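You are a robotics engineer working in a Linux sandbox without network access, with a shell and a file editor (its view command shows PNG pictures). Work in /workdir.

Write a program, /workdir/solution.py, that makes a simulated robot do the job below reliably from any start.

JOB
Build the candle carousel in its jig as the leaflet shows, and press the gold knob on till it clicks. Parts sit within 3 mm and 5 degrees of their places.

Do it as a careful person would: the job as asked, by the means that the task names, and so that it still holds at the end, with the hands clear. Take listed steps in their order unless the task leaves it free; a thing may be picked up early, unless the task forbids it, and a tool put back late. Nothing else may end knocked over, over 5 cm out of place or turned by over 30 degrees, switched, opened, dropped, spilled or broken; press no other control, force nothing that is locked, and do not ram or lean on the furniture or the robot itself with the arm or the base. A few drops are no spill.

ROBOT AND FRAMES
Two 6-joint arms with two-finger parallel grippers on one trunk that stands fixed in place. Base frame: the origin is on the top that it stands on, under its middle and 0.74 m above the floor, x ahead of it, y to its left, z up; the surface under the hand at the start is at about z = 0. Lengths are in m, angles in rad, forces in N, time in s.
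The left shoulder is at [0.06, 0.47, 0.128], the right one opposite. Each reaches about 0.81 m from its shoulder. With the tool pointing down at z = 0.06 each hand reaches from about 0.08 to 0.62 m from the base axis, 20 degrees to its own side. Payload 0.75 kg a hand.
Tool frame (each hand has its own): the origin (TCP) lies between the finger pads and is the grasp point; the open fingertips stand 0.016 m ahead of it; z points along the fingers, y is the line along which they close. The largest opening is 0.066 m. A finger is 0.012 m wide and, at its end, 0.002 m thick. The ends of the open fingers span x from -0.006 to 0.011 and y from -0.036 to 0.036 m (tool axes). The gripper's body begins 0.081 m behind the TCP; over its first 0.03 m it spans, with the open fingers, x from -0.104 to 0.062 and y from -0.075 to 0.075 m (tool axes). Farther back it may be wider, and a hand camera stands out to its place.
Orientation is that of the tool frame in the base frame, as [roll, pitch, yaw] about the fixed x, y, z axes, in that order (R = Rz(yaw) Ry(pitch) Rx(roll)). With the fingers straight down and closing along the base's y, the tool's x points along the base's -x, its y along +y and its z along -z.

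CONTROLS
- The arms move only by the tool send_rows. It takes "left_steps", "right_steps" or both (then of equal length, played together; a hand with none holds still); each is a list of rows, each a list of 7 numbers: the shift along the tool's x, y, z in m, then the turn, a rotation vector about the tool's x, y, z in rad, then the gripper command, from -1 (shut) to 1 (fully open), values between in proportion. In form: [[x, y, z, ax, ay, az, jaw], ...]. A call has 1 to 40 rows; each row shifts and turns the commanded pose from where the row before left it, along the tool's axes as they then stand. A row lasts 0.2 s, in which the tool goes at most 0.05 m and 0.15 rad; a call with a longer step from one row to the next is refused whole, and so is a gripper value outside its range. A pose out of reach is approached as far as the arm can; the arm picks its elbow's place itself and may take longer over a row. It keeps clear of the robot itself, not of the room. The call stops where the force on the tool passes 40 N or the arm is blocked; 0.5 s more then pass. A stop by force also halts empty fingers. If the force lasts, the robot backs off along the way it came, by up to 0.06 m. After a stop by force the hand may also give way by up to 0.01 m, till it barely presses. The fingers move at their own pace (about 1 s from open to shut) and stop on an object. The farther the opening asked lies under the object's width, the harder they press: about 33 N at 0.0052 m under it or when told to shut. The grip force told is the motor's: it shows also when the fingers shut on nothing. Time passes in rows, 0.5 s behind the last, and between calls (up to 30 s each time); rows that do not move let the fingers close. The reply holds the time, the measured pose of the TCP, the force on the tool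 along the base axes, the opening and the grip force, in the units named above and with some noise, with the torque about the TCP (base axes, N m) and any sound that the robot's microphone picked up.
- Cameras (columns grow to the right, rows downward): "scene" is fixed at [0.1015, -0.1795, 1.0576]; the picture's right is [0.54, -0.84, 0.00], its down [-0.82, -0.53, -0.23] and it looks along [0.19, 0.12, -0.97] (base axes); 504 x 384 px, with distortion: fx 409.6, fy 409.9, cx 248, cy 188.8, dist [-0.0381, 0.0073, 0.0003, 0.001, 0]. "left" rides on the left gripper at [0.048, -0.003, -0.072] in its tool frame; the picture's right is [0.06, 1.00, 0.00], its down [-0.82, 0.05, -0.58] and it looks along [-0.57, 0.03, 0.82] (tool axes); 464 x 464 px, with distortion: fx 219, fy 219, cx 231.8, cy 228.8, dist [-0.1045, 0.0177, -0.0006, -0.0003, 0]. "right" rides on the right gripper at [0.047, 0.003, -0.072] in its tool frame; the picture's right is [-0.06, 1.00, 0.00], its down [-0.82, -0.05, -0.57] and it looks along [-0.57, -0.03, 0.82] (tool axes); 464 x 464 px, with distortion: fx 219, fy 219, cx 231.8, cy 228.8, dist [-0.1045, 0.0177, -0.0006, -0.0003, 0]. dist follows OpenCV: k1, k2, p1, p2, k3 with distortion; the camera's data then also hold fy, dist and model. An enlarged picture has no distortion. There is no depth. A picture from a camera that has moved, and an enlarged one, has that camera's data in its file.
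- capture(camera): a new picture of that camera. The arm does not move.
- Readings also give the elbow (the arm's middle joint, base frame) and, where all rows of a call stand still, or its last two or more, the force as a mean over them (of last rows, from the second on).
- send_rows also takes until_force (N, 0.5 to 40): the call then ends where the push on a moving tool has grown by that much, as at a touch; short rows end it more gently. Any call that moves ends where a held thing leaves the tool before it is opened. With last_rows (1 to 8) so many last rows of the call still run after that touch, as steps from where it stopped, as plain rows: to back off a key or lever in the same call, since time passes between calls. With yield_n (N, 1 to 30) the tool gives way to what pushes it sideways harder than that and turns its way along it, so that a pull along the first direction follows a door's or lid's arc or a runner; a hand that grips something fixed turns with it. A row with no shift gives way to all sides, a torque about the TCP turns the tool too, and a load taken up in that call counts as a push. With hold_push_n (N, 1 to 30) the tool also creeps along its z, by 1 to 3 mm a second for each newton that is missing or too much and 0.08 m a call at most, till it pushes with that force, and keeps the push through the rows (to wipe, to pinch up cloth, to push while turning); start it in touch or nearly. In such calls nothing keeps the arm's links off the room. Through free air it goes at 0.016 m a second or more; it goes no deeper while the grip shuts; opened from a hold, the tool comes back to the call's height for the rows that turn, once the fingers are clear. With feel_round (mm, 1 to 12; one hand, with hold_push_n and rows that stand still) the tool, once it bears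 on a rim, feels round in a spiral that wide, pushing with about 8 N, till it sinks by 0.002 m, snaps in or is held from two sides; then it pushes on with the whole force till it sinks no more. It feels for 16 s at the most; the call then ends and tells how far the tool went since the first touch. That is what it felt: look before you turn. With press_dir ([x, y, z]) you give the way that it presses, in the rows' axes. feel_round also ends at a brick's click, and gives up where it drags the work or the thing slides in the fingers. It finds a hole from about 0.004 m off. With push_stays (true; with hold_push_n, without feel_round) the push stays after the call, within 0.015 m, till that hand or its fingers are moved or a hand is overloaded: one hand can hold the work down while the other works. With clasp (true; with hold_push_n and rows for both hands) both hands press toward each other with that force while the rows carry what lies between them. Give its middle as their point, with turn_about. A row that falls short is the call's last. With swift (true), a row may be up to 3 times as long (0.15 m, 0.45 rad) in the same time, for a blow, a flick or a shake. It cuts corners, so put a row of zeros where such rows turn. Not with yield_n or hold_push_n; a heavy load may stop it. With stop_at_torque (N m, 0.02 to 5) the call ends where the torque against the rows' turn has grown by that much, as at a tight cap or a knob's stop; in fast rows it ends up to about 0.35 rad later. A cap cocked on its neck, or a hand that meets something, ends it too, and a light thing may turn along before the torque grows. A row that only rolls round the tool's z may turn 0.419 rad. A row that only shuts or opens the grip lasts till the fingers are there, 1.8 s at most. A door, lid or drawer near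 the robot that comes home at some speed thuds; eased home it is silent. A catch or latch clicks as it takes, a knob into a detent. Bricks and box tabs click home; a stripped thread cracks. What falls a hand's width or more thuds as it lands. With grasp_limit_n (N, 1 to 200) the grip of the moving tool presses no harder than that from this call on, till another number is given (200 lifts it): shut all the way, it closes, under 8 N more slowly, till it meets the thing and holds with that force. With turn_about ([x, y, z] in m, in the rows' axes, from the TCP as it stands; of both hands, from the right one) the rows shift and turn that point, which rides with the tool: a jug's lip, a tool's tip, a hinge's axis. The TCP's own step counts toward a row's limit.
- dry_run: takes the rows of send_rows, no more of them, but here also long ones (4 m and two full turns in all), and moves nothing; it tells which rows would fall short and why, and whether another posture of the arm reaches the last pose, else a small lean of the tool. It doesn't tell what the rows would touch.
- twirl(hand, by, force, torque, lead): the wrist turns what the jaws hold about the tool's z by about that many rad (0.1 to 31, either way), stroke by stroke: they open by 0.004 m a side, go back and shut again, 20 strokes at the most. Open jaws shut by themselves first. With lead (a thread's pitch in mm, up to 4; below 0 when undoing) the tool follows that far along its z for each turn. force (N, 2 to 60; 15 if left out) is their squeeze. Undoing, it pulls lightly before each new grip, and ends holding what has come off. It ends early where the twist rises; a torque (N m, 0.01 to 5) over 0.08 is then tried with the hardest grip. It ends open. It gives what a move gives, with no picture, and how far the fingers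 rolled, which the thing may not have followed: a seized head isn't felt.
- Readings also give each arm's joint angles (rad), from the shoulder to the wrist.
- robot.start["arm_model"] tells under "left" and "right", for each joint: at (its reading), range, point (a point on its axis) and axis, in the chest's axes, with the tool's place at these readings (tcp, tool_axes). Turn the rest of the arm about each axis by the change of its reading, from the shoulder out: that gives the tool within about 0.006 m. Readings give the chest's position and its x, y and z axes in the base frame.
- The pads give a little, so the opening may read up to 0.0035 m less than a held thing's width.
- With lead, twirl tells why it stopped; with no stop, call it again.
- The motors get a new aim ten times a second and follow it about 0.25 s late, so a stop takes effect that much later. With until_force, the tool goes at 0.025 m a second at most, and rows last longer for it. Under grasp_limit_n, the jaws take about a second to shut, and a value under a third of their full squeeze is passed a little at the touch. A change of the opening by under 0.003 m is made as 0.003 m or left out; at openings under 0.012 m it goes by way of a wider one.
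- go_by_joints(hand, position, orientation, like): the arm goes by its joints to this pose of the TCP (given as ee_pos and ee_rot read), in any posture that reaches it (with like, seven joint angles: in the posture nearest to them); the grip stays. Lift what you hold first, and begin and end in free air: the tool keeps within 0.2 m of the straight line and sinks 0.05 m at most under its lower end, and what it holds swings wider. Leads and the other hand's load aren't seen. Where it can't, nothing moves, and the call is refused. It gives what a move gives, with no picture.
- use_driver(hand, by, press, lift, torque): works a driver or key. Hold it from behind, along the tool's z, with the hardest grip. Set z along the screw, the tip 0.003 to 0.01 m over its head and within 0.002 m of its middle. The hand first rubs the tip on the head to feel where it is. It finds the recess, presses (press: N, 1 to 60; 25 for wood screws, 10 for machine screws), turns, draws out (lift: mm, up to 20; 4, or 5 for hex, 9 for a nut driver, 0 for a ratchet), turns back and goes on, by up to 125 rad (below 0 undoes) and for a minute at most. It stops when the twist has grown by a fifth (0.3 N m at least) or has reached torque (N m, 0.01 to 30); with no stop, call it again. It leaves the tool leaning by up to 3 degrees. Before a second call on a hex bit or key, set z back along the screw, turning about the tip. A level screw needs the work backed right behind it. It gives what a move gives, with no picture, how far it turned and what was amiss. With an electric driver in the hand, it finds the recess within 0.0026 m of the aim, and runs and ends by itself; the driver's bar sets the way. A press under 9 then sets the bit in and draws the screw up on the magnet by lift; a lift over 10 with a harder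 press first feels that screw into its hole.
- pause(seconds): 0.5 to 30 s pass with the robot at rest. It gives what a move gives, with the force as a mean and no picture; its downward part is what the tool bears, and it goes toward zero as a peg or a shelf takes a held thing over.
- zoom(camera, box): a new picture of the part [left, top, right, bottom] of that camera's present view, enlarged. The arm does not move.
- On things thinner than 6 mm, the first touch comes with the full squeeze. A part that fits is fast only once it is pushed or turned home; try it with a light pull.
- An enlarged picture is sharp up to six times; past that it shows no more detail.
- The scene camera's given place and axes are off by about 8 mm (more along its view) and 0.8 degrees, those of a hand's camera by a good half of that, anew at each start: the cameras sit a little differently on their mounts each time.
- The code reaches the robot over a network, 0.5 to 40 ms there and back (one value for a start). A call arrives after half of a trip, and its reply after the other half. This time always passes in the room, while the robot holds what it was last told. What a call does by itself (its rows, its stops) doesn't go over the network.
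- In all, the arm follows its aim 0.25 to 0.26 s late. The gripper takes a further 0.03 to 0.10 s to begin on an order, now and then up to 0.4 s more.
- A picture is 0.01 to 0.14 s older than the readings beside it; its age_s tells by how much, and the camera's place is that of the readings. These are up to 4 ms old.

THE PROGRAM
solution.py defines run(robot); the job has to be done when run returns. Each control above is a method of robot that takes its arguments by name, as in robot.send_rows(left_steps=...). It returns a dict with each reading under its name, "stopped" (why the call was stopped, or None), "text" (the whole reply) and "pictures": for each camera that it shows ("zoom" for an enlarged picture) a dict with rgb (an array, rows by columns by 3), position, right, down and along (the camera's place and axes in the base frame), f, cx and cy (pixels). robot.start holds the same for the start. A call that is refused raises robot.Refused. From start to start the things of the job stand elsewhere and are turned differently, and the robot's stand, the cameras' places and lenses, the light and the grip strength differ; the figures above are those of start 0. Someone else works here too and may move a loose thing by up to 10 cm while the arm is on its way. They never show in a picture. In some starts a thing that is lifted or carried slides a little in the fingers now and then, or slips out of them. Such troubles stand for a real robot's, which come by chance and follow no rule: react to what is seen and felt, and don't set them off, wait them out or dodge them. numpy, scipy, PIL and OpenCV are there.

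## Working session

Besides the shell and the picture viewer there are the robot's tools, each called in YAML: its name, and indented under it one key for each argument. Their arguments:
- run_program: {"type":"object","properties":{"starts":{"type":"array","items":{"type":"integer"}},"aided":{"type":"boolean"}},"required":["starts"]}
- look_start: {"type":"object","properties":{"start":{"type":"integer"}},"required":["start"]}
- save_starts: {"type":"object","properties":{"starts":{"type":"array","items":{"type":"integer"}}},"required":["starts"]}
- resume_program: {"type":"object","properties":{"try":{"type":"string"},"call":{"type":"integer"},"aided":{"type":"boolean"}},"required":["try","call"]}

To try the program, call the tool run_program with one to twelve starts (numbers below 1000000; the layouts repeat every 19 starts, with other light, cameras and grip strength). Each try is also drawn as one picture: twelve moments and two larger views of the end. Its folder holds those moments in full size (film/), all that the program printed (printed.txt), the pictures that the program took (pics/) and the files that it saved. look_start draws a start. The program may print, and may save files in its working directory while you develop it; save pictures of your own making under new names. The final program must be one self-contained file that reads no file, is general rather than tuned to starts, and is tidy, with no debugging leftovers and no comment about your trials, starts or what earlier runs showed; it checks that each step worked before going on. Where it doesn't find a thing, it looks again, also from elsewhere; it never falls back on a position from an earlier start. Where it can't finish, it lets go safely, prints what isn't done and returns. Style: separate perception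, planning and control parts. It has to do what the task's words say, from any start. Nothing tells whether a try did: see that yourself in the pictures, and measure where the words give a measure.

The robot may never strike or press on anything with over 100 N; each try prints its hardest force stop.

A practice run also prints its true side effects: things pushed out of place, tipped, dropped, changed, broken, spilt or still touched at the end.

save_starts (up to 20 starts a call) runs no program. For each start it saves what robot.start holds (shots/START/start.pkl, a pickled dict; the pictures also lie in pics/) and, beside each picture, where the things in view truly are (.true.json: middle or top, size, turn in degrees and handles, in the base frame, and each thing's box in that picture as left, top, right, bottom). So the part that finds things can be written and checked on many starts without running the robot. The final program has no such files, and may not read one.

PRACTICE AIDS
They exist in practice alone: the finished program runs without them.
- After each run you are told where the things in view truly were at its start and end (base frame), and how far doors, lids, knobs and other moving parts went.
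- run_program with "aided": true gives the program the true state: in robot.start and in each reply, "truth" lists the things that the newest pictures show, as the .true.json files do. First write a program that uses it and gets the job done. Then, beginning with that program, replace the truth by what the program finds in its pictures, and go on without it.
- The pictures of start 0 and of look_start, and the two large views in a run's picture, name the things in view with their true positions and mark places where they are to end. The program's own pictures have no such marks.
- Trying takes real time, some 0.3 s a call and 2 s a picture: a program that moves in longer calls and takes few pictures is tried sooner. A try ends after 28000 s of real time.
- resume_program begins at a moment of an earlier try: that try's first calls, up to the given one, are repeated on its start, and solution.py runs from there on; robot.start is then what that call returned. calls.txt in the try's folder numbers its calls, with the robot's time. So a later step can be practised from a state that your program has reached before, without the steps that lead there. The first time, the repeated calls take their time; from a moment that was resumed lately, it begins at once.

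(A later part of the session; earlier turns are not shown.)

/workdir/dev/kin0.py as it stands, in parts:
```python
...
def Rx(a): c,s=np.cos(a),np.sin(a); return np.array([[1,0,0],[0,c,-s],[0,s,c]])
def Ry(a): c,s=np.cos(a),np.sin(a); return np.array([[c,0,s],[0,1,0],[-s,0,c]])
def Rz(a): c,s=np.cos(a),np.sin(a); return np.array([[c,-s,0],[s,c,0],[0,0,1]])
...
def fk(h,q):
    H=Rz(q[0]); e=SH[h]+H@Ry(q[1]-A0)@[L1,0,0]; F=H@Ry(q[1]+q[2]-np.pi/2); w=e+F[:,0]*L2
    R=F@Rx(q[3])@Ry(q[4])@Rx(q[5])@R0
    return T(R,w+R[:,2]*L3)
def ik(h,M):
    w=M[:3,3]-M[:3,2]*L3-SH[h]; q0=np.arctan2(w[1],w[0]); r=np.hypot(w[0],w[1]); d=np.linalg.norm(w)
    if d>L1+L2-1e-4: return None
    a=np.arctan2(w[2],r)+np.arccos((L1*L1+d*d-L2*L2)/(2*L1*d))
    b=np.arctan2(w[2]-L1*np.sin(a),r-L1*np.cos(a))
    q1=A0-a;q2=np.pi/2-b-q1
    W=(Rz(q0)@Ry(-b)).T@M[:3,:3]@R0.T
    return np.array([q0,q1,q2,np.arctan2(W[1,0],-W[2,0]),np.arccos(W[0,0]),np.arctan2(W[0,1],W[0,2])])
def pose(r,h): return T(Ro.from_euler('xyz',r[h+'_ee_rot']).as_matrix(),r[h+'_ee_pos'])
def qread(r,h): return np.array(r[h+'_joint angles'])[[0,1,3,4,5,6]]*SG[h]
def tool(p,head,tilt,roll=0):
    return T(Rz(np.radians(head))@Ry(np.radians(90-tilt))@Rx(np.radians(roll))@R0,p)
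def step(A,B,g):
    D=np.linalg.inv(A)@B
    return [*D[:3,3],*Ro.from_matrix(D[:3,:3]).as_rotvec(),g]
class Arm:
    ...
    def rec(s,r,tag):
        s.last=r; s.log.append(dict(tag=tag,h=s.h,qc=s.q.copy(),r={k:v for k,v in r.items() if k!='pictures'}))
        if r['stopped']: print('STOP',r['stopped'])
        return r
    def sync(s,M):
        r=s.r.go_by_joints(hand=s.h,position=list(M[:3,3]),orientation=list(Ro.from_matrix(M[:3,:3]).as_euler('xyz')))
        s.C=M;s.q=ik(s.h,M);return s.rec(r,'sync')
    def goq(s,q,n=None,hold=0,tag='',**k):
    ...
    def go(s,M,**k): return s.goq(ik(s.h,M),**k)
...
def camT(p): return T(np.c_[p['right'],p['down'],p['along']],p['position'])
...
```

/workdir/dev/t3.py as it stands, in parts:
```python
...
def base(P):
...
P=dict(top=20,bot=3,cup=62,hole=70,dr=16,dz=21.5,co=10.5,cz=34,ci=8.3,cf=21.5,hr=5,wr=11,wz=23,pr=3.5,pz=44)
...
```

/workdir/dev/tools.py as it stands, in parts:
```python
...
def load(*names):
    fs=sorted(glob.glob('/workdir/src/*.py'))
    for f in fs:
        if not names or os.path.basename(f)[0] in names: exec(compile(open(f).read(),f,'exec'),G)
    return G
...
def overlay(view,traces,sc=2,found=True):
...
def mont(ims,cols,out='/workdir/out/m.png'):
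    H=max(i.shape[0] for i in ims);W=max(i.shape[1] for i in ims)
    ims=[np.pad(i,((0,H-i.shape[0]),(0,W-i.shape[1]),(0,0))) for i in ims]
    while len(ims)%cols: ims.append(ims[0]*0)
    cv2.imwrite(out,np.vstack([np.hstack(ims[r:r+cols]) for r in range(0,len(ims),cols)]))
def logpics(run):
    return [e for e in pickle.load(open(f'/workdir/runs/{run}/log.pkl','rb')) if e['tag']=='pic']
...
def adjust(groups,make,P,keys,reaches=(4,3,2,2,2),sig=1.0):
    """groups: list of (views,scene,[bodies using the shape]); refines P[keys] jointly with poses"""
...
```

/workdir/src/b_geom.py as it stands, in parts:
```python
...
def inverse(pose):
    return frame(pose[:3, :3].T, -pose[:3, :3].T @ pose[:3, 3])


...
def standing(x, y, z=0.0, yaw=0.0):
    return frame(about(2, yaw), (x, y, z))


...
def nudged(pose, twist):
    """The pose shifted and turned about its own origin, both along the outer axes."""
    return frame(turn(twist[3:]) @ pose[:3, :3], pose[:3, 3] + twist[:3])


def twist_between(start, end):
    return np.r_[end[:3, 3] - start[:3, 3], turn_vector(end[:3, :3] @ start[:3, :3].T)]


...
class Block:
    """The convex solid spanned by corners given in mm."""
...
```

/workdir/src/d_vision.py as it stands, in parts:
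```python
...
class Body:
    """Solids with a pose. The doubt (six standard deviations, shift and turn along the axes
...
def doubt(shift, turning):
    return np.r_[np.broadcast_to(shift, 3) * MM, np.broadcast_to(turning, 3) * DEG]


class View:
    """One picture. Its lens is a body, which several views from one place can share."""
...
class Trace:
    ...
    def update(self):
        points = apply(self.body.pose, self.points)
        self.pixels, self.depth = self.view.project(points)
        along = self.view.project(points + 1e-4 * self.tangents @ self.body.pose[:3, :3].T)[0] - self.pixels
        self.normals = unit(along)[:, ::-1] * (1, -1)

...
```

View /workdir/out/m.png

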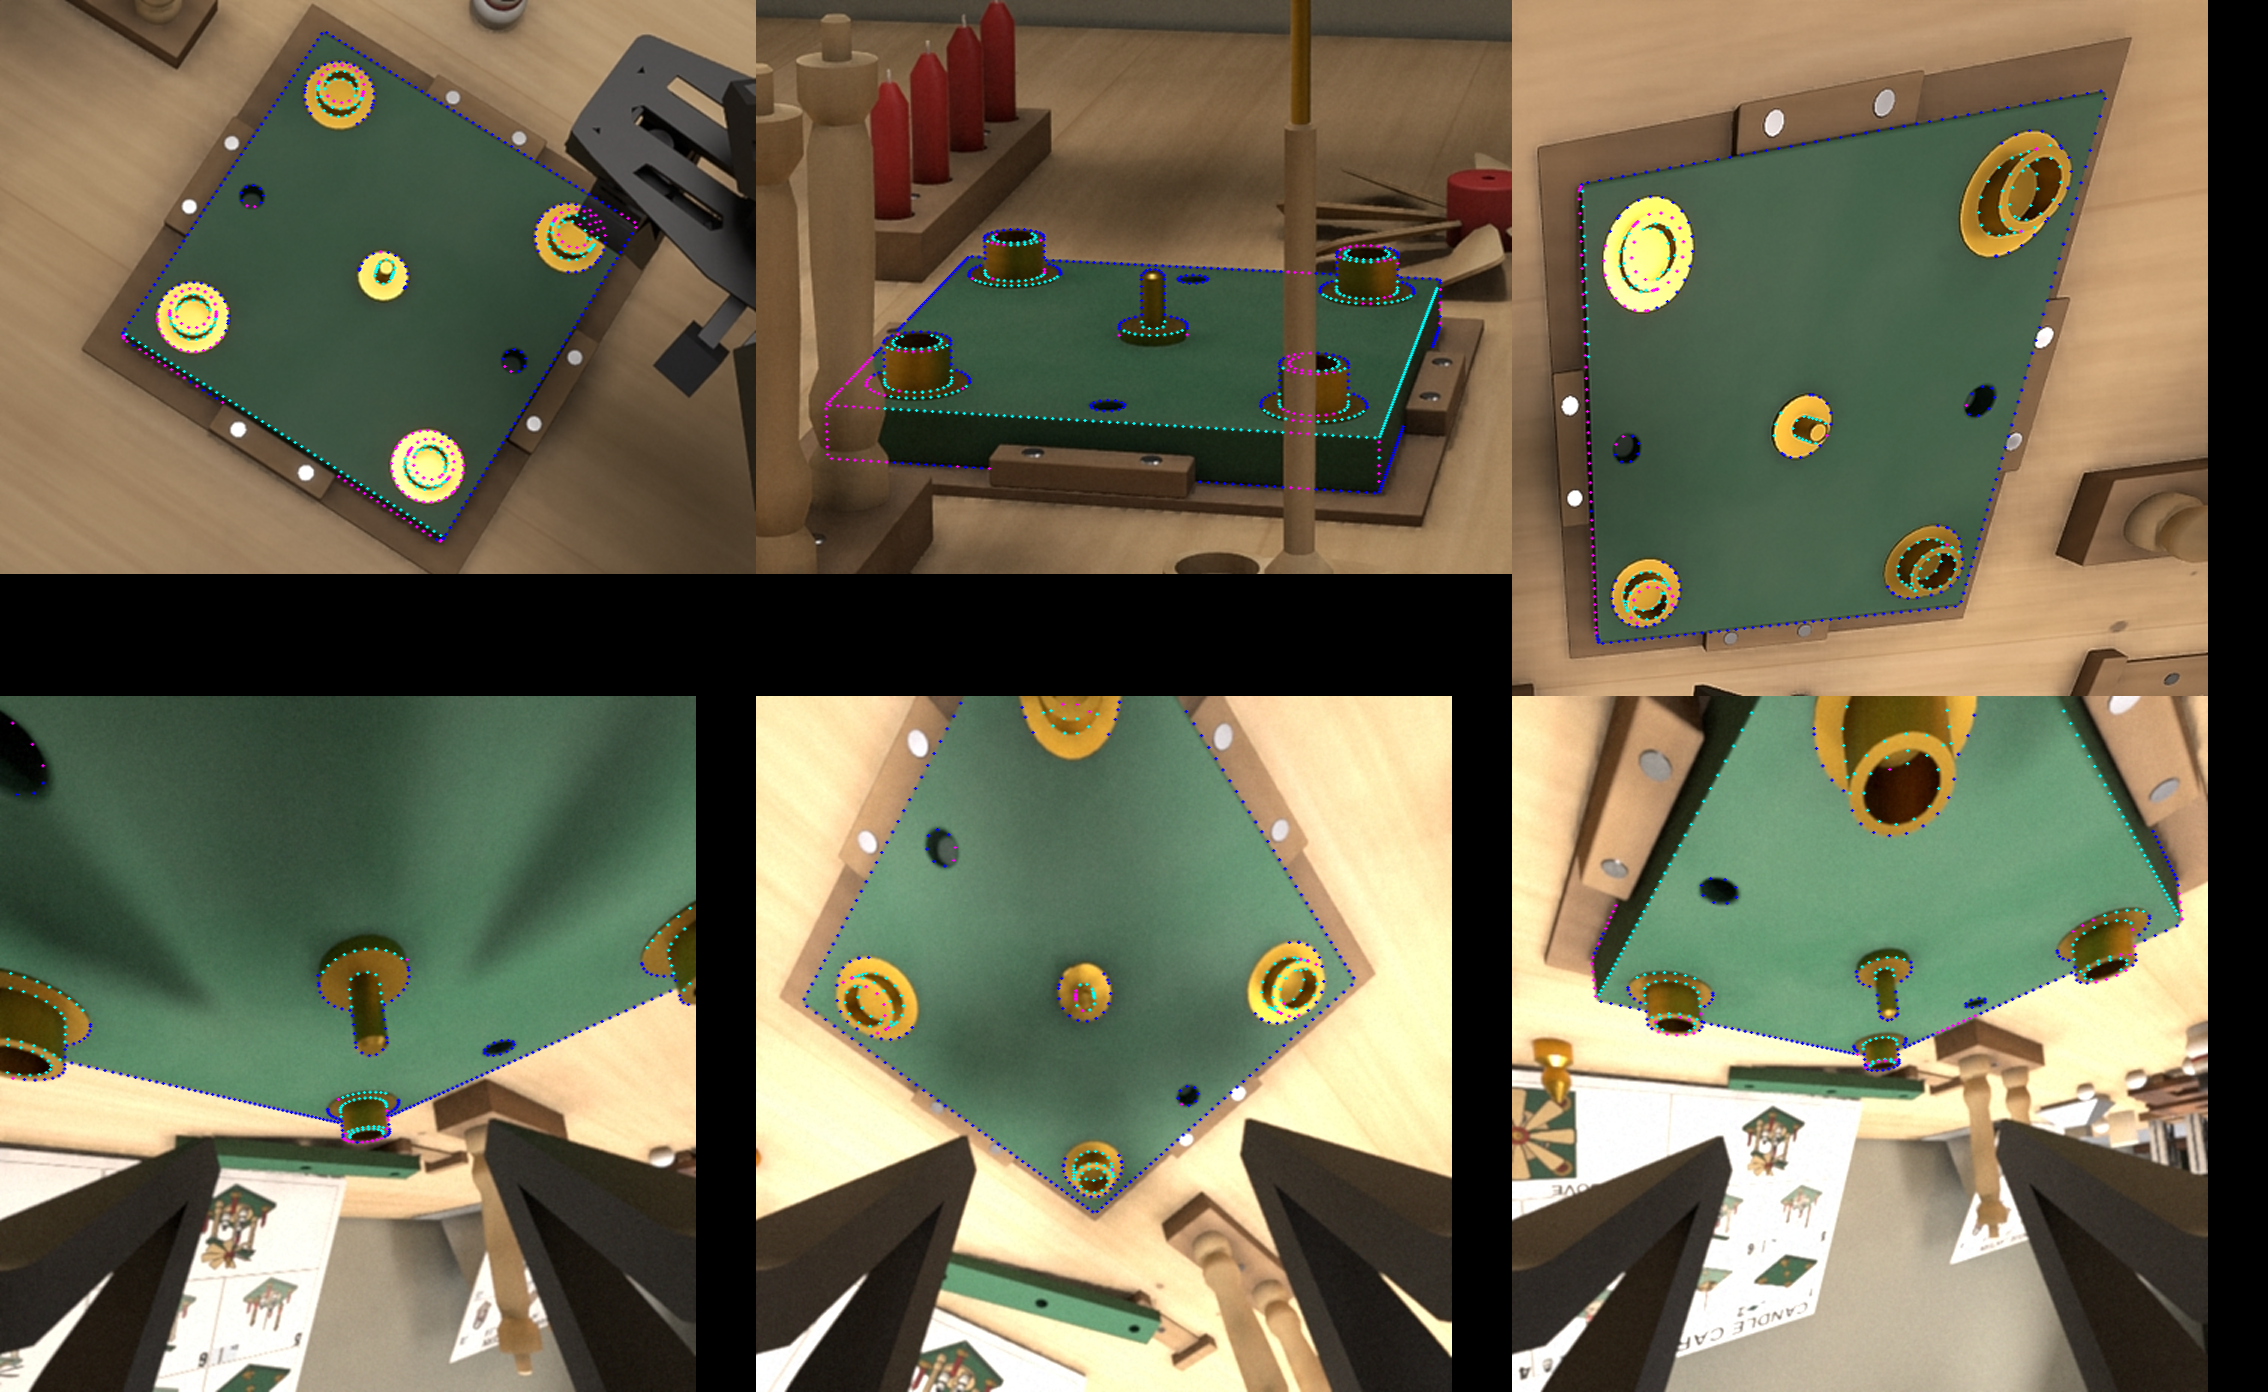

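```bash
cd /workdir/dev; cat > t4.py <<'E'
from t3 import *
import kin0
from scipy.optimize import least_squares
P.update(top=22,bot=4,cup=62,hole=70,dr=16,dz=23.5,co=10.4,cz=36.3,ci=7.6,cf=24,hr=5.1,wr=11.1,wz=26.2,pr=3.8,pz=44.5)
S=base(P)
pics=logpics('006_start18')
D=[]
for i,e in enumerate(pics[:50]):
    p=e['pic']
    if p['f']>500: continue
    b=Body(S,standing(.33,-.13)); v=View(p,Body([],camT(p),doubt(10,3)))
    tr=fit([v],[b],(40,30,20,12,8,6,4,3,2,2))
    M=kin0.pose(e['r'],'right'); 
    D.append((i,camT(p),v.lens.pose,M,e['qc'],kin0.qread(e['r'],'right'),b.support))
pickle.dump(D,open('/tmp/D.pkl','wb'))
E
python3 t4.py; cat > t5.py <<'E'
from t3 import *
import kin0
from scipy.optimize import least_squares
D=pickle.load(open('/tmp/D.pkl','rb'))
Ms=np.array([inverse(d[3])@d[1] for d in D]); print('mount sd',Ms[:,:3,3].std(0)*1e3,Ms[:,:3,:3].std(0).max()*1e3)
Mn=Ms.mean(0);u,_,v=np.linalg.svd(Mn[:3,:3]);Mn[:3,:3]=u@v
Q=[kin0.ik('right',d[1]@inverse(Mn)) for d in D]
def grav(q):
    a=kin0.A0-q[1];b=np.pi/2-q[1]-q[2];M=kin0.fk('right',q);hd=np.array([np.cos(q[0]),np.sin(q[0]),0])
    F=kin0.Rz(q[0])@kin0.Ry(-b);z=M[:3,2];t=np.cross(z,[0,0,-1.])
    t3=.6*.09*t; t2=t3@np.cross([0,0,1],hd)+ (.6*.3+.7*.17)*np.cos(b); t1=t2+(1.3*.306+.8*.2)*np.cos(a)
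    return np.array([0,t1,t2,t3@F[:,0],t3@(F@kin0.Rx(q[3]))[:,1],0])*9.81
def res(x,g):
    r=[]
    for d,q in zip(D,Q):
        M=kin0.fk('right',q+x[:6]+g*x[12:18]*grav(q))@Mn@nudged(np.eye(4),x[6:12])
        r.append(twist_between(M,d[2])/doubt(1,.1*3))
    return np.r_[np.ravel(r),x[:6]/.05*.3,x[6:12]/doubt(3,.3)*.3,x[12:]/.01*.3]
for g in(0,1):
    s=least_squares(res,np.zeros(18),args=(g,),loss='soft_l1'); print(s.x[:6]/DEG,s.x[6:12]/doubt(1,1),s.x[12:]*1e3)
    r=s.fun[:-18].reshape(-1,6)*[1,1,1,.3,.3,.3]; print(r.std(0))
for d,x,q in zip(D,r,Q): print(d[0],x,round(d[6],2),q,(q-d[4])*1e3//1)
E
python3 t5.py
```

```text
mount sd [0.45 0.31 0.27] 0.9805157781311985
[-1.48 -0.57  0.45  3.25  0.31  1.36] [-1.58 -2.73 -8.07 -0.6   0.18  0.16] [0. 0. 0. 0. 0. 0.]
[0.42 0.47 0.57 0.12 0.1  0.09]
[-1.49 -0.91  0.2   3.26  0.28  1.35] [-1.58 -3.02 -8.24 -0.48  0.17  0.15] [ 0.    1.35  1.63 -3.32 -3.35  0.  ]
[0.38 0.42 0.44 0.08 0.12 0.09]
0 [-0.    0.4  -0.15  0.01 -0.01 -0.08] 0.9 [ 0.92 -0.04  2.22 -0.19  0.19  0.22] [  5.   4.   2. -40.   6.  47.]
1 [-0.27  0.22 -0.32  0.01 -0.01 -0.09] 0.9 [ 0.92 -0.03  2.22 -0.14  0.2   0.19] [-3.  3. 12. -1. -1. -4.]
2 [-0.17  0.36  0.03 -0.03  0.04 -0.03] 0.91 [ 0.93 -0.02  2.21 -0.12  0.21  0.19] [-4.  0. 16.  7. -1. -8.]
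3 [-0.3   0.25 -0.52  0.04 -0.01 -0.08] 0.91 [ 0.93 -0.02  2.21 -0.15  0.21  0.2 ] [  4.  12.   2. -10.   4.  13.]
4 [-0.    0.11 -0.2   0.1   0.02 -0.03] 0.92 [ 0.92 -0.02  2.22 -0.16  0.19  0.19] [  4.  24.   1. -14.   1.  14.]
5 [-0.08  0.06 -0.29  0.11  0.02 -0.07] 0.9 [ 0.91 -0.04  2.23 -0.17  0.18  0.18] [  4.  22.  -4. -11.   7.  14.]
6 [-0.16  0.24 -0.09  0.1   0.01 -0.05] 0.9 [ 0.89 -0.05  2.24 -0.19  0.17  0.17] [  3.  19.   1. -16.   6.  14.]
7 [-0.01  0.17 -0.2   0.13  0.08 -0.09] 0.91 [ 0.9  -0.05  2.24 -0.16  0.18  0.16] [-5.  7. 13.  3.  7. -7.]
8 [ 0.12 -0.04 -0.2   0.04 -0.02 -0.04] 0.9 [ 0.91 -0.05  2.23 -0.16  0.19  0.18] [-1. -1. 14. -5.  6.  3.]
9 [-0.11  0.34 -0.22  0.01  0.04 -0.06] 0.91 [ 0.91 -0.05  2.23 -0.16  0.19  0.19] [ -3.   2.   0. -12.  14.   8.]
10 [ 0.06  0.26  0.04 -0.02  0.08 -0.03] 0.92 [ 0.93 -0.03  2.22 -0.16  0.18  0.16] [ -6.   1.  16.  16.   5. -16.]
11 [-0.05  0.42 -0.5   0.11 -0.1  -0.09] 0.94 [ 0.87 -0.03  2.21 -0.17  0.18  0.18] [ 1. 20. 16. -7.  4.  8.]
12 [ 0.04  0.2   0.04  0.02 -0.11 -0.02] 0.92 [ 0.92 -0.02  2.21 -0.15  0.18  0.21] [  1.   4.  -4. -29.   7.  28.]
13 [-0.22  0.31  0.06  0.04  0.05 -0.05] 0.91 [ 0.93 -0.02  2.21 -0.16  0.18  0.17] [-5. 21. 11. 11.  2. -9.]
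14 [ 0.16  0.5  -0.05  0.01 -0.02 -0.07] 0.89 [ 0.9  -0.03  2.22 -0.16  0.19  0.21] [  5.  17.   3. -20.   0.  22.]
15 [ 0.09  0.22 -0.07  0.05 -0.    0.01] 0.89 [ 0.9  -0.03  2.24 -0.11  0.17  0.19] [ -2.  15.   2.  13.   2. -16.]
16 [-0.03  0.01 -0.05  0.01 -0.02 -0.01] 0.92 [ 0.94 -0.03  2.24 -0.16  0.22  0.22] [-2. -1. 13.  0. -1.  4.]
17 [-0.06  0.25 -0.13 -0.05  0.   -0.04] 0.92 [ 0.94 -0.02  2.24 -0.17  0.2   0.19] [-4. -1. 11.  7.  7. -3.]
18 [ 0.17 -0.31 -0.21 -0.07  0.11  0.13] 0.9 [ 0.89 -0.02  2.24 -0.15  0.17  0.18] [  3.  16.  10. -15.   4.  19.]
19 [ 0.32  0.31  0.25  0.12  0.11 -0.09] 0.89 [ 0.9  -0.05  2.25 -0.17  0.19  0.18] [ -2.  20.   2. -10.  -1.  11.]
20 [-0.02 -0.07 -0.33  0.04 -0.06 -0.04] 0.9 [ 0.95 -0.02  2.25 -0.22  0.19  0.22] [  1.  -1.  17. -24.   5.  29.]
21 [-0.16  0.23 -0.64  0.02  0.01 -0.01] 0.87 [ 0.92  0.05  2.27 -0.53  0.06  0.56] [  4.   2.  -5.  96.   9. -96.]
22 [-0.27  0.75 -1.   -0.07 -0.04 -0.2 ] 0.9 [ 0.92  0.05  2.27 -0.53  0.06  0.56] [  4.   2.  -5.  95.   9. -94.]
23 [-0.79 -0.45 -0.62  0.1  -0.34  0.11] 0.88 [ 0.91  0.1   1.87 -0.02  0.84  0.04] [ 3.  3. 12. -1.  3.  3.]
24 [-0.25 -0.23 -0.52 -0.04 -0.15  0.13] 0.93 [ 0.91  0.1   1.87 -0.02  0.84  0.04] [ 3.  3. 12. -1.  3.  3.]
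25 [-0.56  0.51  0.59 -0.2  -0.16  0.22] 0.95 [ 0.9   0.37  1.34 -0.    1.45  0.02] [ 5.  0. 17. -2. -5.  3.]
26 [-0.31  0.23  0.46 -0.16 -0.09  0.2 ] 0.93 [ 0.9   0.37  1.34 -0.    1.45  0.02] [ 5.  0. 17. -2. -5.  3.]
27 [-0.16 -0.64 -0.29  0.04 -0.18  0.12] 0.87 [ 1.08  0.1   1.83 -0.5   0.96  1.14] [ 0. 21.  1.  7.  6. -6.]
28 [ 0.07 -0.6  -0.38  0.04 -0.1   0.07] 0.92 [ 1.08  0.1   1.83 -0.5   0.96  1.14] [ 0. 21.  1.  7.  6. -6.]
29 [-0.11 -0.49  0.86  0.05 -0.    0.12] 0.81 [ 0.73  0.09  1.85  0.48  0.93 -1.07] [ 6. 24.  1. -8.  3.  9.]
30 [ 0.08 -0.12  0.97 -0.09  0.01  0.12] 0.86 [ 0.73  0.09  1.85  0.48  0.93 -1.07] [ 6. 24.  1. -8.  3.  9.]
31 [ 0.57 -0.86  0.82  0.12  0.1   0.11] 0.86 [ 0.57 -0.01  2.07  0.91  0.85 -1.55] [  7.  19.   0. -11.  -4.  11.]
32 [ 0.79 -0.54  1.03 -0.04  0.13  0.12] 0.91 [ 0.57 -0.01  2.07  0.91  0.85 -1.55] [  7.  19.   0. -11.  -4.  11.]
33 [-0.06 -0.87 -0.3   0.06 -0.12  0.01] 0.89 [ 1.29  0.09  1.95 -0.88  1.07  1.72] [ 3.  2. 14.  9.  3. -2.]
34 [ 0.32 -0.8  -0.23  0.05  0.04 -0.04] 0.93 [ 1.29  0.09  1.95 -0.88  1.07  1.72] [ 3.  2. 14.  9.  3. -2.]
35 [-0.8  -0.72  0.22  0.05 -0.07  0.02] 0.74 [ 0.93 -0.39  2.2  -0.07  0.58  0.09] [ 8. 14. -2. -8. 11. 12.]
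36 [-0.39 -0.22  0.22 -0.08  0.01 -0.  ] 0.79 [ 0.93 -0.39  2.2  -0.07  0.58  0.09] [ 8. 14. -2. -8. 11. 12.]
37 [ 0.61 -0.76  0.16  0.15  0.1   0.23] 0.88 [ 0.76  0.19  1.65  0.34  1.2  -1.27] [ 3.  8.  7. -2.  4.  5.]
38 [ 0.24 -0.15  0.51 -0.08 -0.01  0.16] 0.89 [ 0.76  0.19  1.65  0.34  1.2  -1.27] [ 3.  8.  7. -3.  4.  4.]
39 [ 0.74 -0.08 -0.07 -0.16  0.05  0.05] 0.86 [ 0.94  0.29  1.58 -0.16  1.22  1.16] [ 2.  2. 16.  4. -2. -4.]
40 [ 0.81 -0.55 -0.19 -0.08  0.1   0.07] 0.87 [ 0.94  0.29  1.58 -0.16  1.22  1.16] [ 2.  3. 16.  4. -2. -4.]
41 [-1.01  0.76 -0.05 -0.19 -0.19  0.02] 0.82 [ 0.92 -0.05  1.78 -0.03  0.92  0.05] [ 8. 21.  4. -9.  4.  7.]
42 [ 0.43  0.08  0.17 -0.08  0.13  0.03] 0.86 [ 0.92 -0.05  1.78 -0.03  0.92  0.05] [ 8. 21.  4. -9.  4.  7.]
43 [ 0.3  -0.39  0.5  -0.04  0.2   0.08] 0.8 [ 0.94 -0.29  2.59 -2.6   0.12  2.65] [  10.   17.   -2.  110.    2. -101.]
44 [ 0.45 -0.1   0.25 -0.08  0.26 -0.  ] 0.8 [ 0.94 -0.29  2.59 -2.6   0.12  2.65] [  10.   17.   -2.  110.    2. -101.]
45 [ 0.2  -0.29  0.5  -0.02  0.21  0.04] 0.78 [ 0.94 -0.29  2.59 -2.63  0.12  2.67] [ 10.  17.  -1.  84.   2. -78.]
47 [ 0.39 -0.22  0.64 -0.04  0.2   0.05] 0.79 [ 0.94 -0.29  2.6  -2.65  0.12  2.7 ] [  9.  16.   1.  59.   2. -54.]
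49 [ 0.38 -0.28  0.61 -0.02  0.19  0.08] 0.79 [ 0.94 -0.29  2.6  -2.65  0.12  2.69] [  9.  15.   2.  58.   1. -57.]
```

```bash
cd /workdir/dev; cat >> t5.py <<'E'
print('quantisation')
for d,q in list(zip(D,Q))[:12]:
    u=2*np.pi/4096
    print(q[:3]/u, kin0.ik('right',d[3])[:3]/u, d[5][:3]/u, (inverse(d[3])@d[1])[:3,3]*1e3)
Q0=Q
for name,Q in (('cam',Q0),('ee',[kin0.ik('right',d[3]) for d in D]),('joints',[d[5] for d in D])):
    s=least_squares(res,np.zeros(18),args=(1,),loss='soft_l1'); r=s.fun[:-18].reshape(-1,6)*[1,1,1,.3,.3,.3]; print(name,r[:21].std(0))
E
python3 t5.py | sed -n '/quant/,$p'
```

```text
quantisation
[ 598.37  -27.85 1447.09] [ 598.14  -28.19 1446.37] [ 598.44  -27.38 1445.91] [ 47.27   4.12 -70.84]
[ 601.34  -20.79 1445.96] [ 601.15  -20.97 1445.98] [ 601.7   -21.51 1445.91] [ 46.97   4.12 -71.01]
[ 608.56  -14.82 1440.54] [ 608.67  -15.32 1441.43] [ 608.87  -14.99 1440.7 ] [ 46.85   3.92 -71.02]
[ 605.59  -14.6  1439.45] [ 605.99  -14.95 1440.57] [ 606.27  -14.99 1440.7 ] [ 46.71   3.83 -71.1 ]
[ 597.79  -14.7  1446.32] [ 596.89  -14.82 1446.42] [ 597.14  -14.99 1445.91] [ 47.03   4.28 -71.08]
[ 590.21  -23.7  1450.85] [ 589.93  -24.04 1450.76] [ 589.32  -24.12 1450.47] [ 47.01   4.   -70.91]
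[ 581.7   -33.73 1462.46] [ 582.49  -33.91 1462.13] [ 582.8   -33.9  1462.21] [ 47.11   3.75 -70.96]
[ 584.33  -33.9  1462.4 ] [ 583.89  -34.33 1463.54] [ 583.45  -33.9  1462.21] [ 46.72   4.11 -71.06]
[ 594.38  -30.76 1455.23] [ 593.17  -31.26 1455.18] [ 593.88  -30.64 1455.04] [ 47.06   4.54 -70.86]
[ 595.14  -30.56 1454.42] [ 594.67  -30.75 1454.99] [ 595.18  -30.64 1454.39] [ 46.86   4.16 -71.1 ]
[ 608.42  -17.72 1446.95] [ 607.79  -17.88 1447.09] [ 607.57  -18.25 1447.21] [ 47.02   4.3  -71.07]
[ 565.92  -20.44 1439.79] [ 565.35  -19.89 1439.91] [ 565.2   -20.21 1439.39] [ 46.86   4.24 -71.38]
cam [0.15 0.18 0.18 0.06 0.06 0.05]
ee [0.15 0.14 0.16 0.06 0.07 0.06]
joints [0.23 0.22 0.25 0.07 0.05 0.07]
```

```bash
cd /workdir; cat > solution.py <<'E'
import sys; sys.path.insert(0,'/workdir/dev')
from kin0 import *
def run(robot):
    log=[]
    L=Arm(robot,'left',log);R=Arm(robot,'right',log)
    L.sync(tool([.33,.12,.26],-50,20)); R.sync(tool([.38,-.36,.27],10,10))
    rng=np.random.default_rng(0)
    R.go(tool([.33,-.13,.12],50,25),hold=2)
    q0=R.q.copy(); s=np.array([.5,1,-1,.5,.5,.5])
    R.goq(q0-.03*s,n=2);R.goq(q0,n=4)
    for i in range(1,25): R.goq(q0+i*.001*s,n=1,tag='ramp')
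    for i in range(24,-25,-1): R.goq(q0+i*.001*s,n=1,tag='ramp')
    band=np.array([4,10,8.5,4,4,4])*1e-3
    def seq(qs,tag):
        rows=[]
        for q in qs:
            B=fk(R.h,q);rows.append([float(x) for x in step(R.C,B,R.g)]);R.C=B
        R.q=qs[-1];R.rec(robot.send_rows(right_steps=rows),tag)
    for name,amps,rep in [('d1',[2,1.8,1.6,1.4,1.2,1.1,1,.9,.8,.6],1),('d2',[1.5,1.4,1.3,1.2,1.1,1.,.9,.8],2),('d3',[3,2.7,2.4,2.2,2,1.8,1.6,1.5,1.4,1.3,1.2,1.1,1,.9,.8,.7],1)]:
        for k in range(10):
            q=q0+rng.normal(size=6)*.008
            seq([q+band*np.sign(s)*a*(-1)**j for j,a in enumerate(amps) for _ in range(rep)]+[q],name)
    for name,n in (('fast',2),('slow',8)):
      for k in range(10):
        q=q0+rng.normal(size=6)*.008
        seq([q-.03*s]*3+[q-.03*s*(1-(j+1)/n) for j in range(n)],name)
    pickle.dump(log,open('log.pkl','wb'))
E
cd dev; cat > t6.py <<'E'
from t3 import *
import kin0
def finger(F,sg):
    return [Block([(x,sg*y,F['tz']) for x in(F['xa'],F['xb']) for y in(F['y0'],F['y0']+F['th'])]+[(x,sg*y,-12) for x in(F['xc'],F['xd']) for y in(F['yi'],F['yo'])],'hand'),
            Block([(x,sg*y,-12) for x in(F['xc'],F['xd']) for y in(F['yi'],F['yo'])]+[(x,sg*y,-50) for x in(-27,27) for y in(2,27)],'hand',False)]
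F=dict(tz=16,xa=-4,xb=6,y0=0,th=1,xc=-15,xd=15,yi=1,yo=13)
gs=[];ims=[]
def make(w): return lambda F:[Block(b.corners/MM+(0,sg*w/2,0),'hand',b.traced) for sg in(1,-1) for b in finger(F,sg)]
for i in range(19):
    s=pickle.load(open(f'../shots/{i}/start.pkl','rb'))
    for h in('left','right'):
        p=s['pictures'][h]; M=kin0.pose(s,h)
        b=Body(make(66)(F),M); v=View(p,Body([],camT(p),doubt(3,.3)))
        fit([v],[b],(20,12,8,6,4)); gs.append(([v],[b],[b],inverse(M)@camT(p)))
adjust([g[:3] for g in gs],make(66),F,['xa','xc','xd','th','yo','yi'],(6,4,3,3,2,2),sig=3)
E=[];N=[]
for vs,sc,_,n in gs:
    tr=fit(vs,sc,(2,)); ims.append(overlay(vs[0],tr,2)[300:700]); m=inverse(sc[0].pose)@vs[0].lens.pose; E.append(np.r_[twist_between(n,m)/doubt(1,1),sc[0].support]);N.append(n[:3,3]*1e3)
E=np.array(E);print(E.mean(0),E.std(0));print(np.array(N)[:8])
mont(ims[:4],2)
E
python3 t6.py
```

```text
xa=-3.63(0.11) xc=-14.85(0.27) xd=13.11(0.16) th=-1.25(0.13) yo=7.82(0.53) yi=2.20(0.21)
[-3.25  0.63  3.6  -0.04 -0.28 -0.03  0.69] [3.52 2.32 5.66 0.29 0.41 0.43 0.17]
[[ 47.42  -3.09 -71.62]
 [ 48.61   2.46 -71.64]
 [ 47.33  -3.06 -71.72]
 [ 47.71   1.36 -71.55]
 [ 46.97  -2.81 -71.84]
 [ 47.37   1.5  -70.61]
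 [ 47.68  -2.44 -72.13]
 [ 46.22   3.96 -71.44]]
```

run_program:
  starts: [18]

```text
start 18: the program ran to its end; ended at 210 s after 128 calls; force stops 0; side effects: none; picture: runs/008_start18/film.png
truly, at the start (base frame, m): spindle turntable middle [0.19, 0.122, 0.089], turned -90.0 degrees; snowman figure middle [0.162, -0.126, 0.028], turned -138.0 degrees; snowman figure middle [0.272, 0.214, 0.028], turned 151.0 degrees; snowman figure middle [0.167, -0.06, 0.028], turned 91.0 degrees; taper candle middle [0.46, -0.272, 0.038], turned -90.0 degrees; taper candle middle [0.46, -0.327, 0.038], turned -90.0 degrees; taper candle middle [0.46, -0.382, 0.038], turned -90.0 degrees; taper candle middle [0.46, -0.437, 0.038], turned -90.0 degrees; turned pillar middle [0.385, 0.093, 0.082], turned -90.0 degrees; turned pillar middle [0.385, 0.027, 0.082], turned -90.0 degrees; bridge bar middle [0.498, -0.019, 0.013], turned 113.0 degrees; fan wheel middle [0.186, -0.333, 0.013], turned -176.0 degrees; spindle knob middle [0.526, -0.214, 0.018], turned 91.0 degrees; carousel base middle [0.33, -0.13, 0.024], turned -90.0 degrees; ball knob middle [0.352, 0.335, 0.01], turned 0.0 degrees; ball knob middle [0.296, 0.335, 0.01], turned 0.0 degrees
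truly, at the end (base frame, m): spindle turntable middle [0.19, 0.122, 0.089], turned -90.0 degrees; snowman figure middle [0.162, -0.126, 0.028], turned -138.0 degrees; snowman figure middle [0.272, 0.214, 0.028], turned 151.0 degrees; snowman figure middle [0.167, -0.06, 0.028], turned 91.0 degrees; taper candle middle [0.46, -0.272, 0.038], turned -90.0 degrees; taper candle middle [0.46, -0.327, 0.038], turned -90.0 degrees; taper candle middle [0.46, -0.382, 0.038], turned -90.0 degrees; taper candle middle [0.46, -0.437, 0.038], turned -90.0 degrees; turned pillar middle [0.385, 0.093, 0.082], turned -90.0 degrees; turned pillar middle [0.385, 0.027, 0.082], turned -90.0 degrees; bridge bar middle [0.498, -0.019, 0.013], turned 113.0 degrees; fan wheel middle [0.186, -0.333, 0.013], turned -176.0 degrees; spindle knob middle [0.526, -0.214, 0.018], turned 91.0 degrees; carousel base middle [0.33, -0.13, 0.024], turned -90.0 degrees; carousel leaflet middle [0.662, -0.126, 0.133], turned -88.0 degrees; ball knob middle [0.352, 0.335, 0.01], turned 0.0 degrees
```

View /workdir/out/m.png

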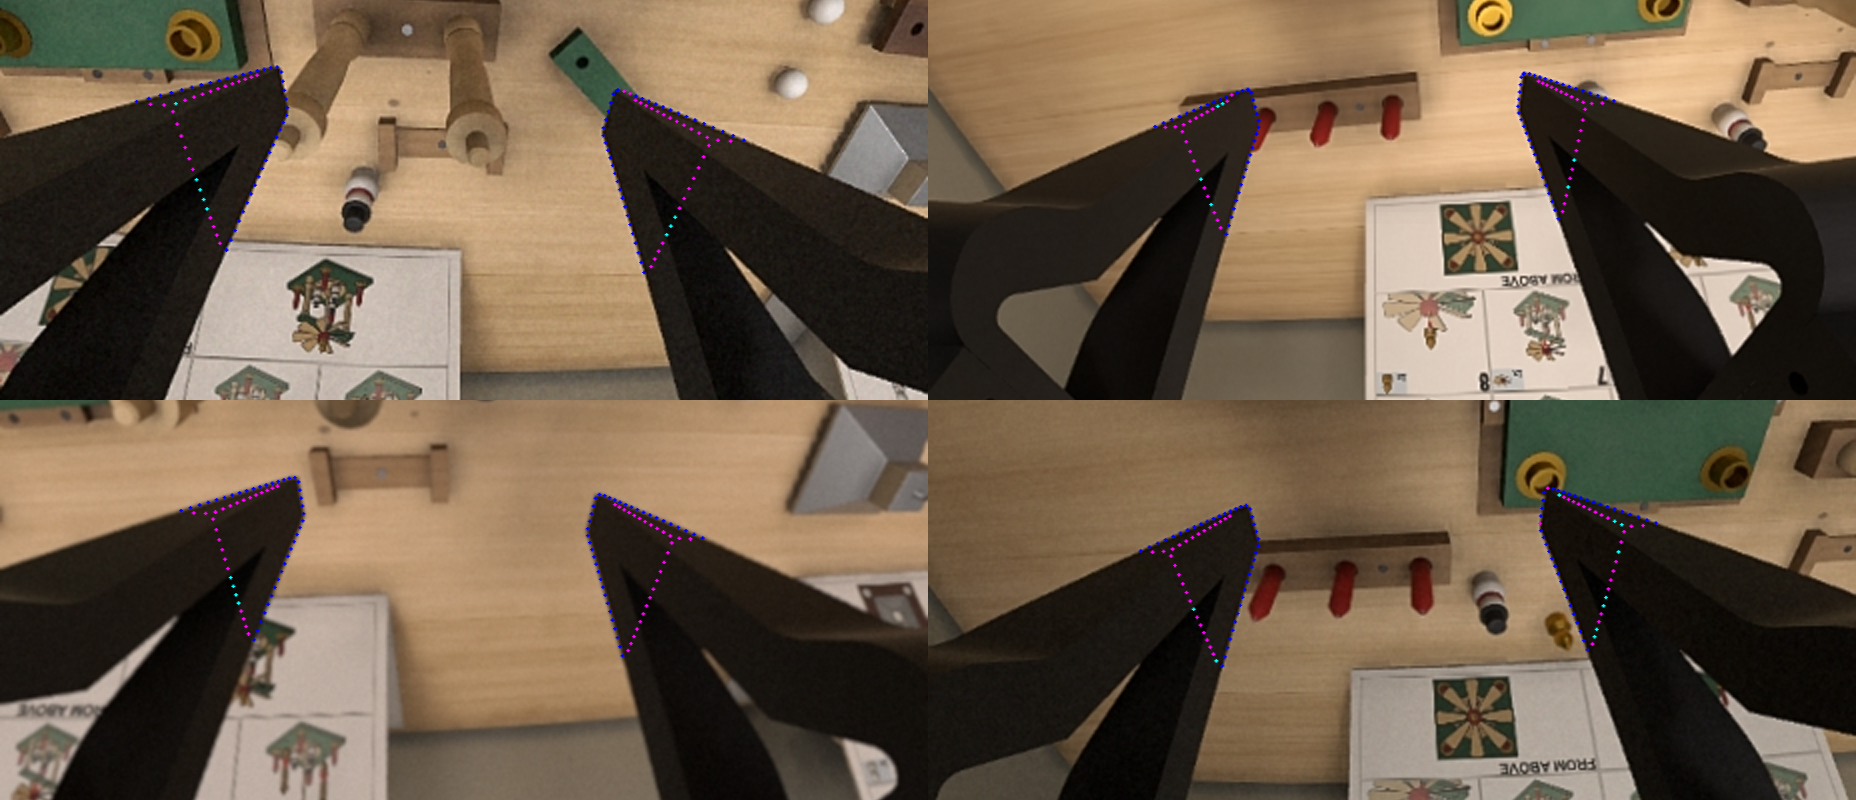

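```bash
cd /workdir/dev; cat > t7.py <<'E'
from kin0 import *
np.set_printoptions(precision=1,suppress=True,linewidth=200)
log=pickle.load(open('../runs/008_start18/log.pkl','rb'))
from collections import defaultdict
D=defaultdict(list)
for e in log:
    if e['h']=='left': continue
    M=pose(e['r'],'right');q=ik('right',M)
    D[e['tag']].append(np.r_[(q-e['qc'])*1e3,(M[:3,3]-fk('right',e['qc'])[:3,3])*1e3,e['r']['right_ft_force']])
R=np.array(D['ramp'])
for j in (0,1,2,4): print(j,' '.join(f'{x:.0f}' if j else f'{x:.1f}' for x in R[:,j]))
print('ramp up',R[:24].mean(0),R[:24].std(0));print('ramp dn',R[-24:].mean(0),R[-24:].std(0))
for k in('d1','d2','d3','fast','slow'):
    A=np.array(D[k]);print(k,A.mean(0),A.std(0))
E
python3 t7.py
cat > t8.py <<'E'
from t3 import *
import kin0
def finger(F,sg):
    return [Block([(x,sg*y,F['tz']) for x in(F['xa'],F['xb']) for y in(F['y0'],F['y0']+F['th'])]+[(x,sg*y,-12) for x in(F['xc'],F['xd']) for y in(F['yi'],F['yo'])],'hand'),
            Block([(x,sg*y,-12) for x in(F['xc'],F['xd']) for y in(F['yi'],F['yo'])]+[(x,sg*y,-50) for x in(-27,27) for y in(2,27)],'hand',False)]
F=dict(tz=16,xa=-4,xb=6,y0=0,th=1,xc=-15,xd=14,yi=2,yo=13)
pics=logpics('006_start18')
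lens=None
for i in (43,45,46,47,48,49,50):
    e=pics[i];p=e['pic'];w=e['r']['right_grip_width']*1e3
    im=cv2.GaussianBlur(p['rgb'].astype(np.float32).sum(2),(0,0),.5)
    cv2.imwrite(f'../out/p{i}.png',cv2.resize(p['rgb'][...,::-1],None,fx=1,fy=1)); print(i,w,p['f'],p['cx'],p['cy'])
ims=[]
for i in (44,46,48,50):
    im=np.clip((pics[i]['pic']['rgb'][...,::-1]/255.)**.5*255,0,255).astype(np.uint8); ims.append(im)
mont(ims,4)
E
python3 t8.py
```

```text
0 0.8 -0.2 -0.5 -0.9 1.0 -0.3 -0.9 -1.0 -1.1 -1.1 -1.4 -1.7 -3.2 -3.7 -4.1 -1.5 -1.8 -1.8 -1.4 -0.8 -0.2 -0.6 -1.0 0.5 0.4 1.3 1.8 2.4 2.7 3.2 3.7 4.1 2.8 3.3 3.8 4.2 4.2 4.5 5.1 5.4 5.7 6.0 4.3 2.7 3.0 3.4 1.1 1.7 1.2 1.2 1.5 1.9 2.1 2.6 3.5 3.9 4.2 2.2 2.6 3.1 3.1 2.0 2.0 1.5 -0.3 0.3 -0.4 -1.1 -0.2 0.6 0.9 0.5 0.8
1 7 7 6 5 4 3 2 2 1 6 5 4 4 3 2 2 1 1 -0 3 2 1 2 3 3 5 6 7 8 8 9 10 11 12 13 14 16 17 17 18 19 20 20 22 23 23 24 24 25 22 22 23 24 25 26 26 27 26 27 28 27 27 24 25 26 26 27 28 29 30 30 26 26
2 12 12 12 13 15 15 15 16 17 11 12 12 13 13 14 15 16 17 18 17 18 18 18 18 17 15 14 13 12 11 10 9 8 7 6 5 3 3 2 2 1 0 -1 -3 -3 -3 -3 1 -0 5 4 3 2 1 -1 -1 -2 -2 -2 -3 -1 -1 2 1 -0 -1 -2 -2 -4 -4 -6 -3 -4
4 2 2 2 2 -1 -2 -2 -2 -3 4 4 4 3 3 3 2 1 0 -1 -1 -2 -2 -3 -4 -3 -2 -1 -1 -1 0 1 1 2 2 3 3 1 1 2 2 2 3 4 7 7 7 6 8 9 -1 -0 0 1 1 4 5 6 6 7 7 3 1 1 1 2 2 3 3 7 10 11 7 7
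ramp up [-1.1  3.1 14.9 -5.9  0.3 -0.2 -1.9 -4.5 -6.6 -2.  -2.6 -0.1] [1.2 2.  2.3 1.9 2.4 2.5 0.3 0.5 0.5 0.7 0.8 0.6]
ramp dn [  1.6  26.1  -0.9   4.2   3.9  -1.2  -1.4   0.2 -11.3   2.8   3.8  -0.8] [1.4 2.  2.6 3.1 3.2 3.  0.4 0.3 0.3 0.6 0.8 0.8]
d1 [-0.9 15.3  4.7  1.1  1.8  2.3 -1.  -1.7 -8.4  0.6  0.6 -0.5] [1.1 2.9 2.5 2.7 2.  4.6 0.5 0.8 1.2 1.1 1.4 0.6]
d2 [-1.4 14.8  4.9 -0.5  3.8  0.5 -0.9 -2.3 -8.4  0.9  1.4 -0.2] [2.4 1.3 2.  3.  3.6 4.6 0.7 0.3 0.5 0.7 0.6 0.5]
d3 [-2.7 17.1  2.7  2.6  3.  -2.3 -0.3 -1.8 -8.6  1.4  1.5 -0.1] [1.3 1.8 1.4 2.7 2.8 4.8 0.6 0.4 0.7 0.7 1.  0.6]
fast [-6.4  6.1  8.8 -0.2  4.8 -5.4 -0.  -4.6 -6.2 -2.4 -3.4 -1. ] [1.3 2.4 2.8 3.3 1.8 3.6 0.5 0.5 0.4 0.4 0.3 0.4]
slow [-0.4  4.7  9.1 -5.5  6.7  3.7 -1.8 -3.8 -5.8 -2.7 -3.6 -0.8] [2.5 1.6 3.5 4.1 4.4 3.8 0.6 0.6 0.6 0.4 0.6 0.3]
43 66.0 219.0 231.8 228.8
45 33.0 219.0 231.8 228.8
46 33.0 640.1 231.2 268.1
47 15.0 219.0 231.8 228.8
48 15.0 640.1 231.2 268.1
49 0.0 219.0 231.8 228.8
50 0.0 640.1 231.2 268.1
```

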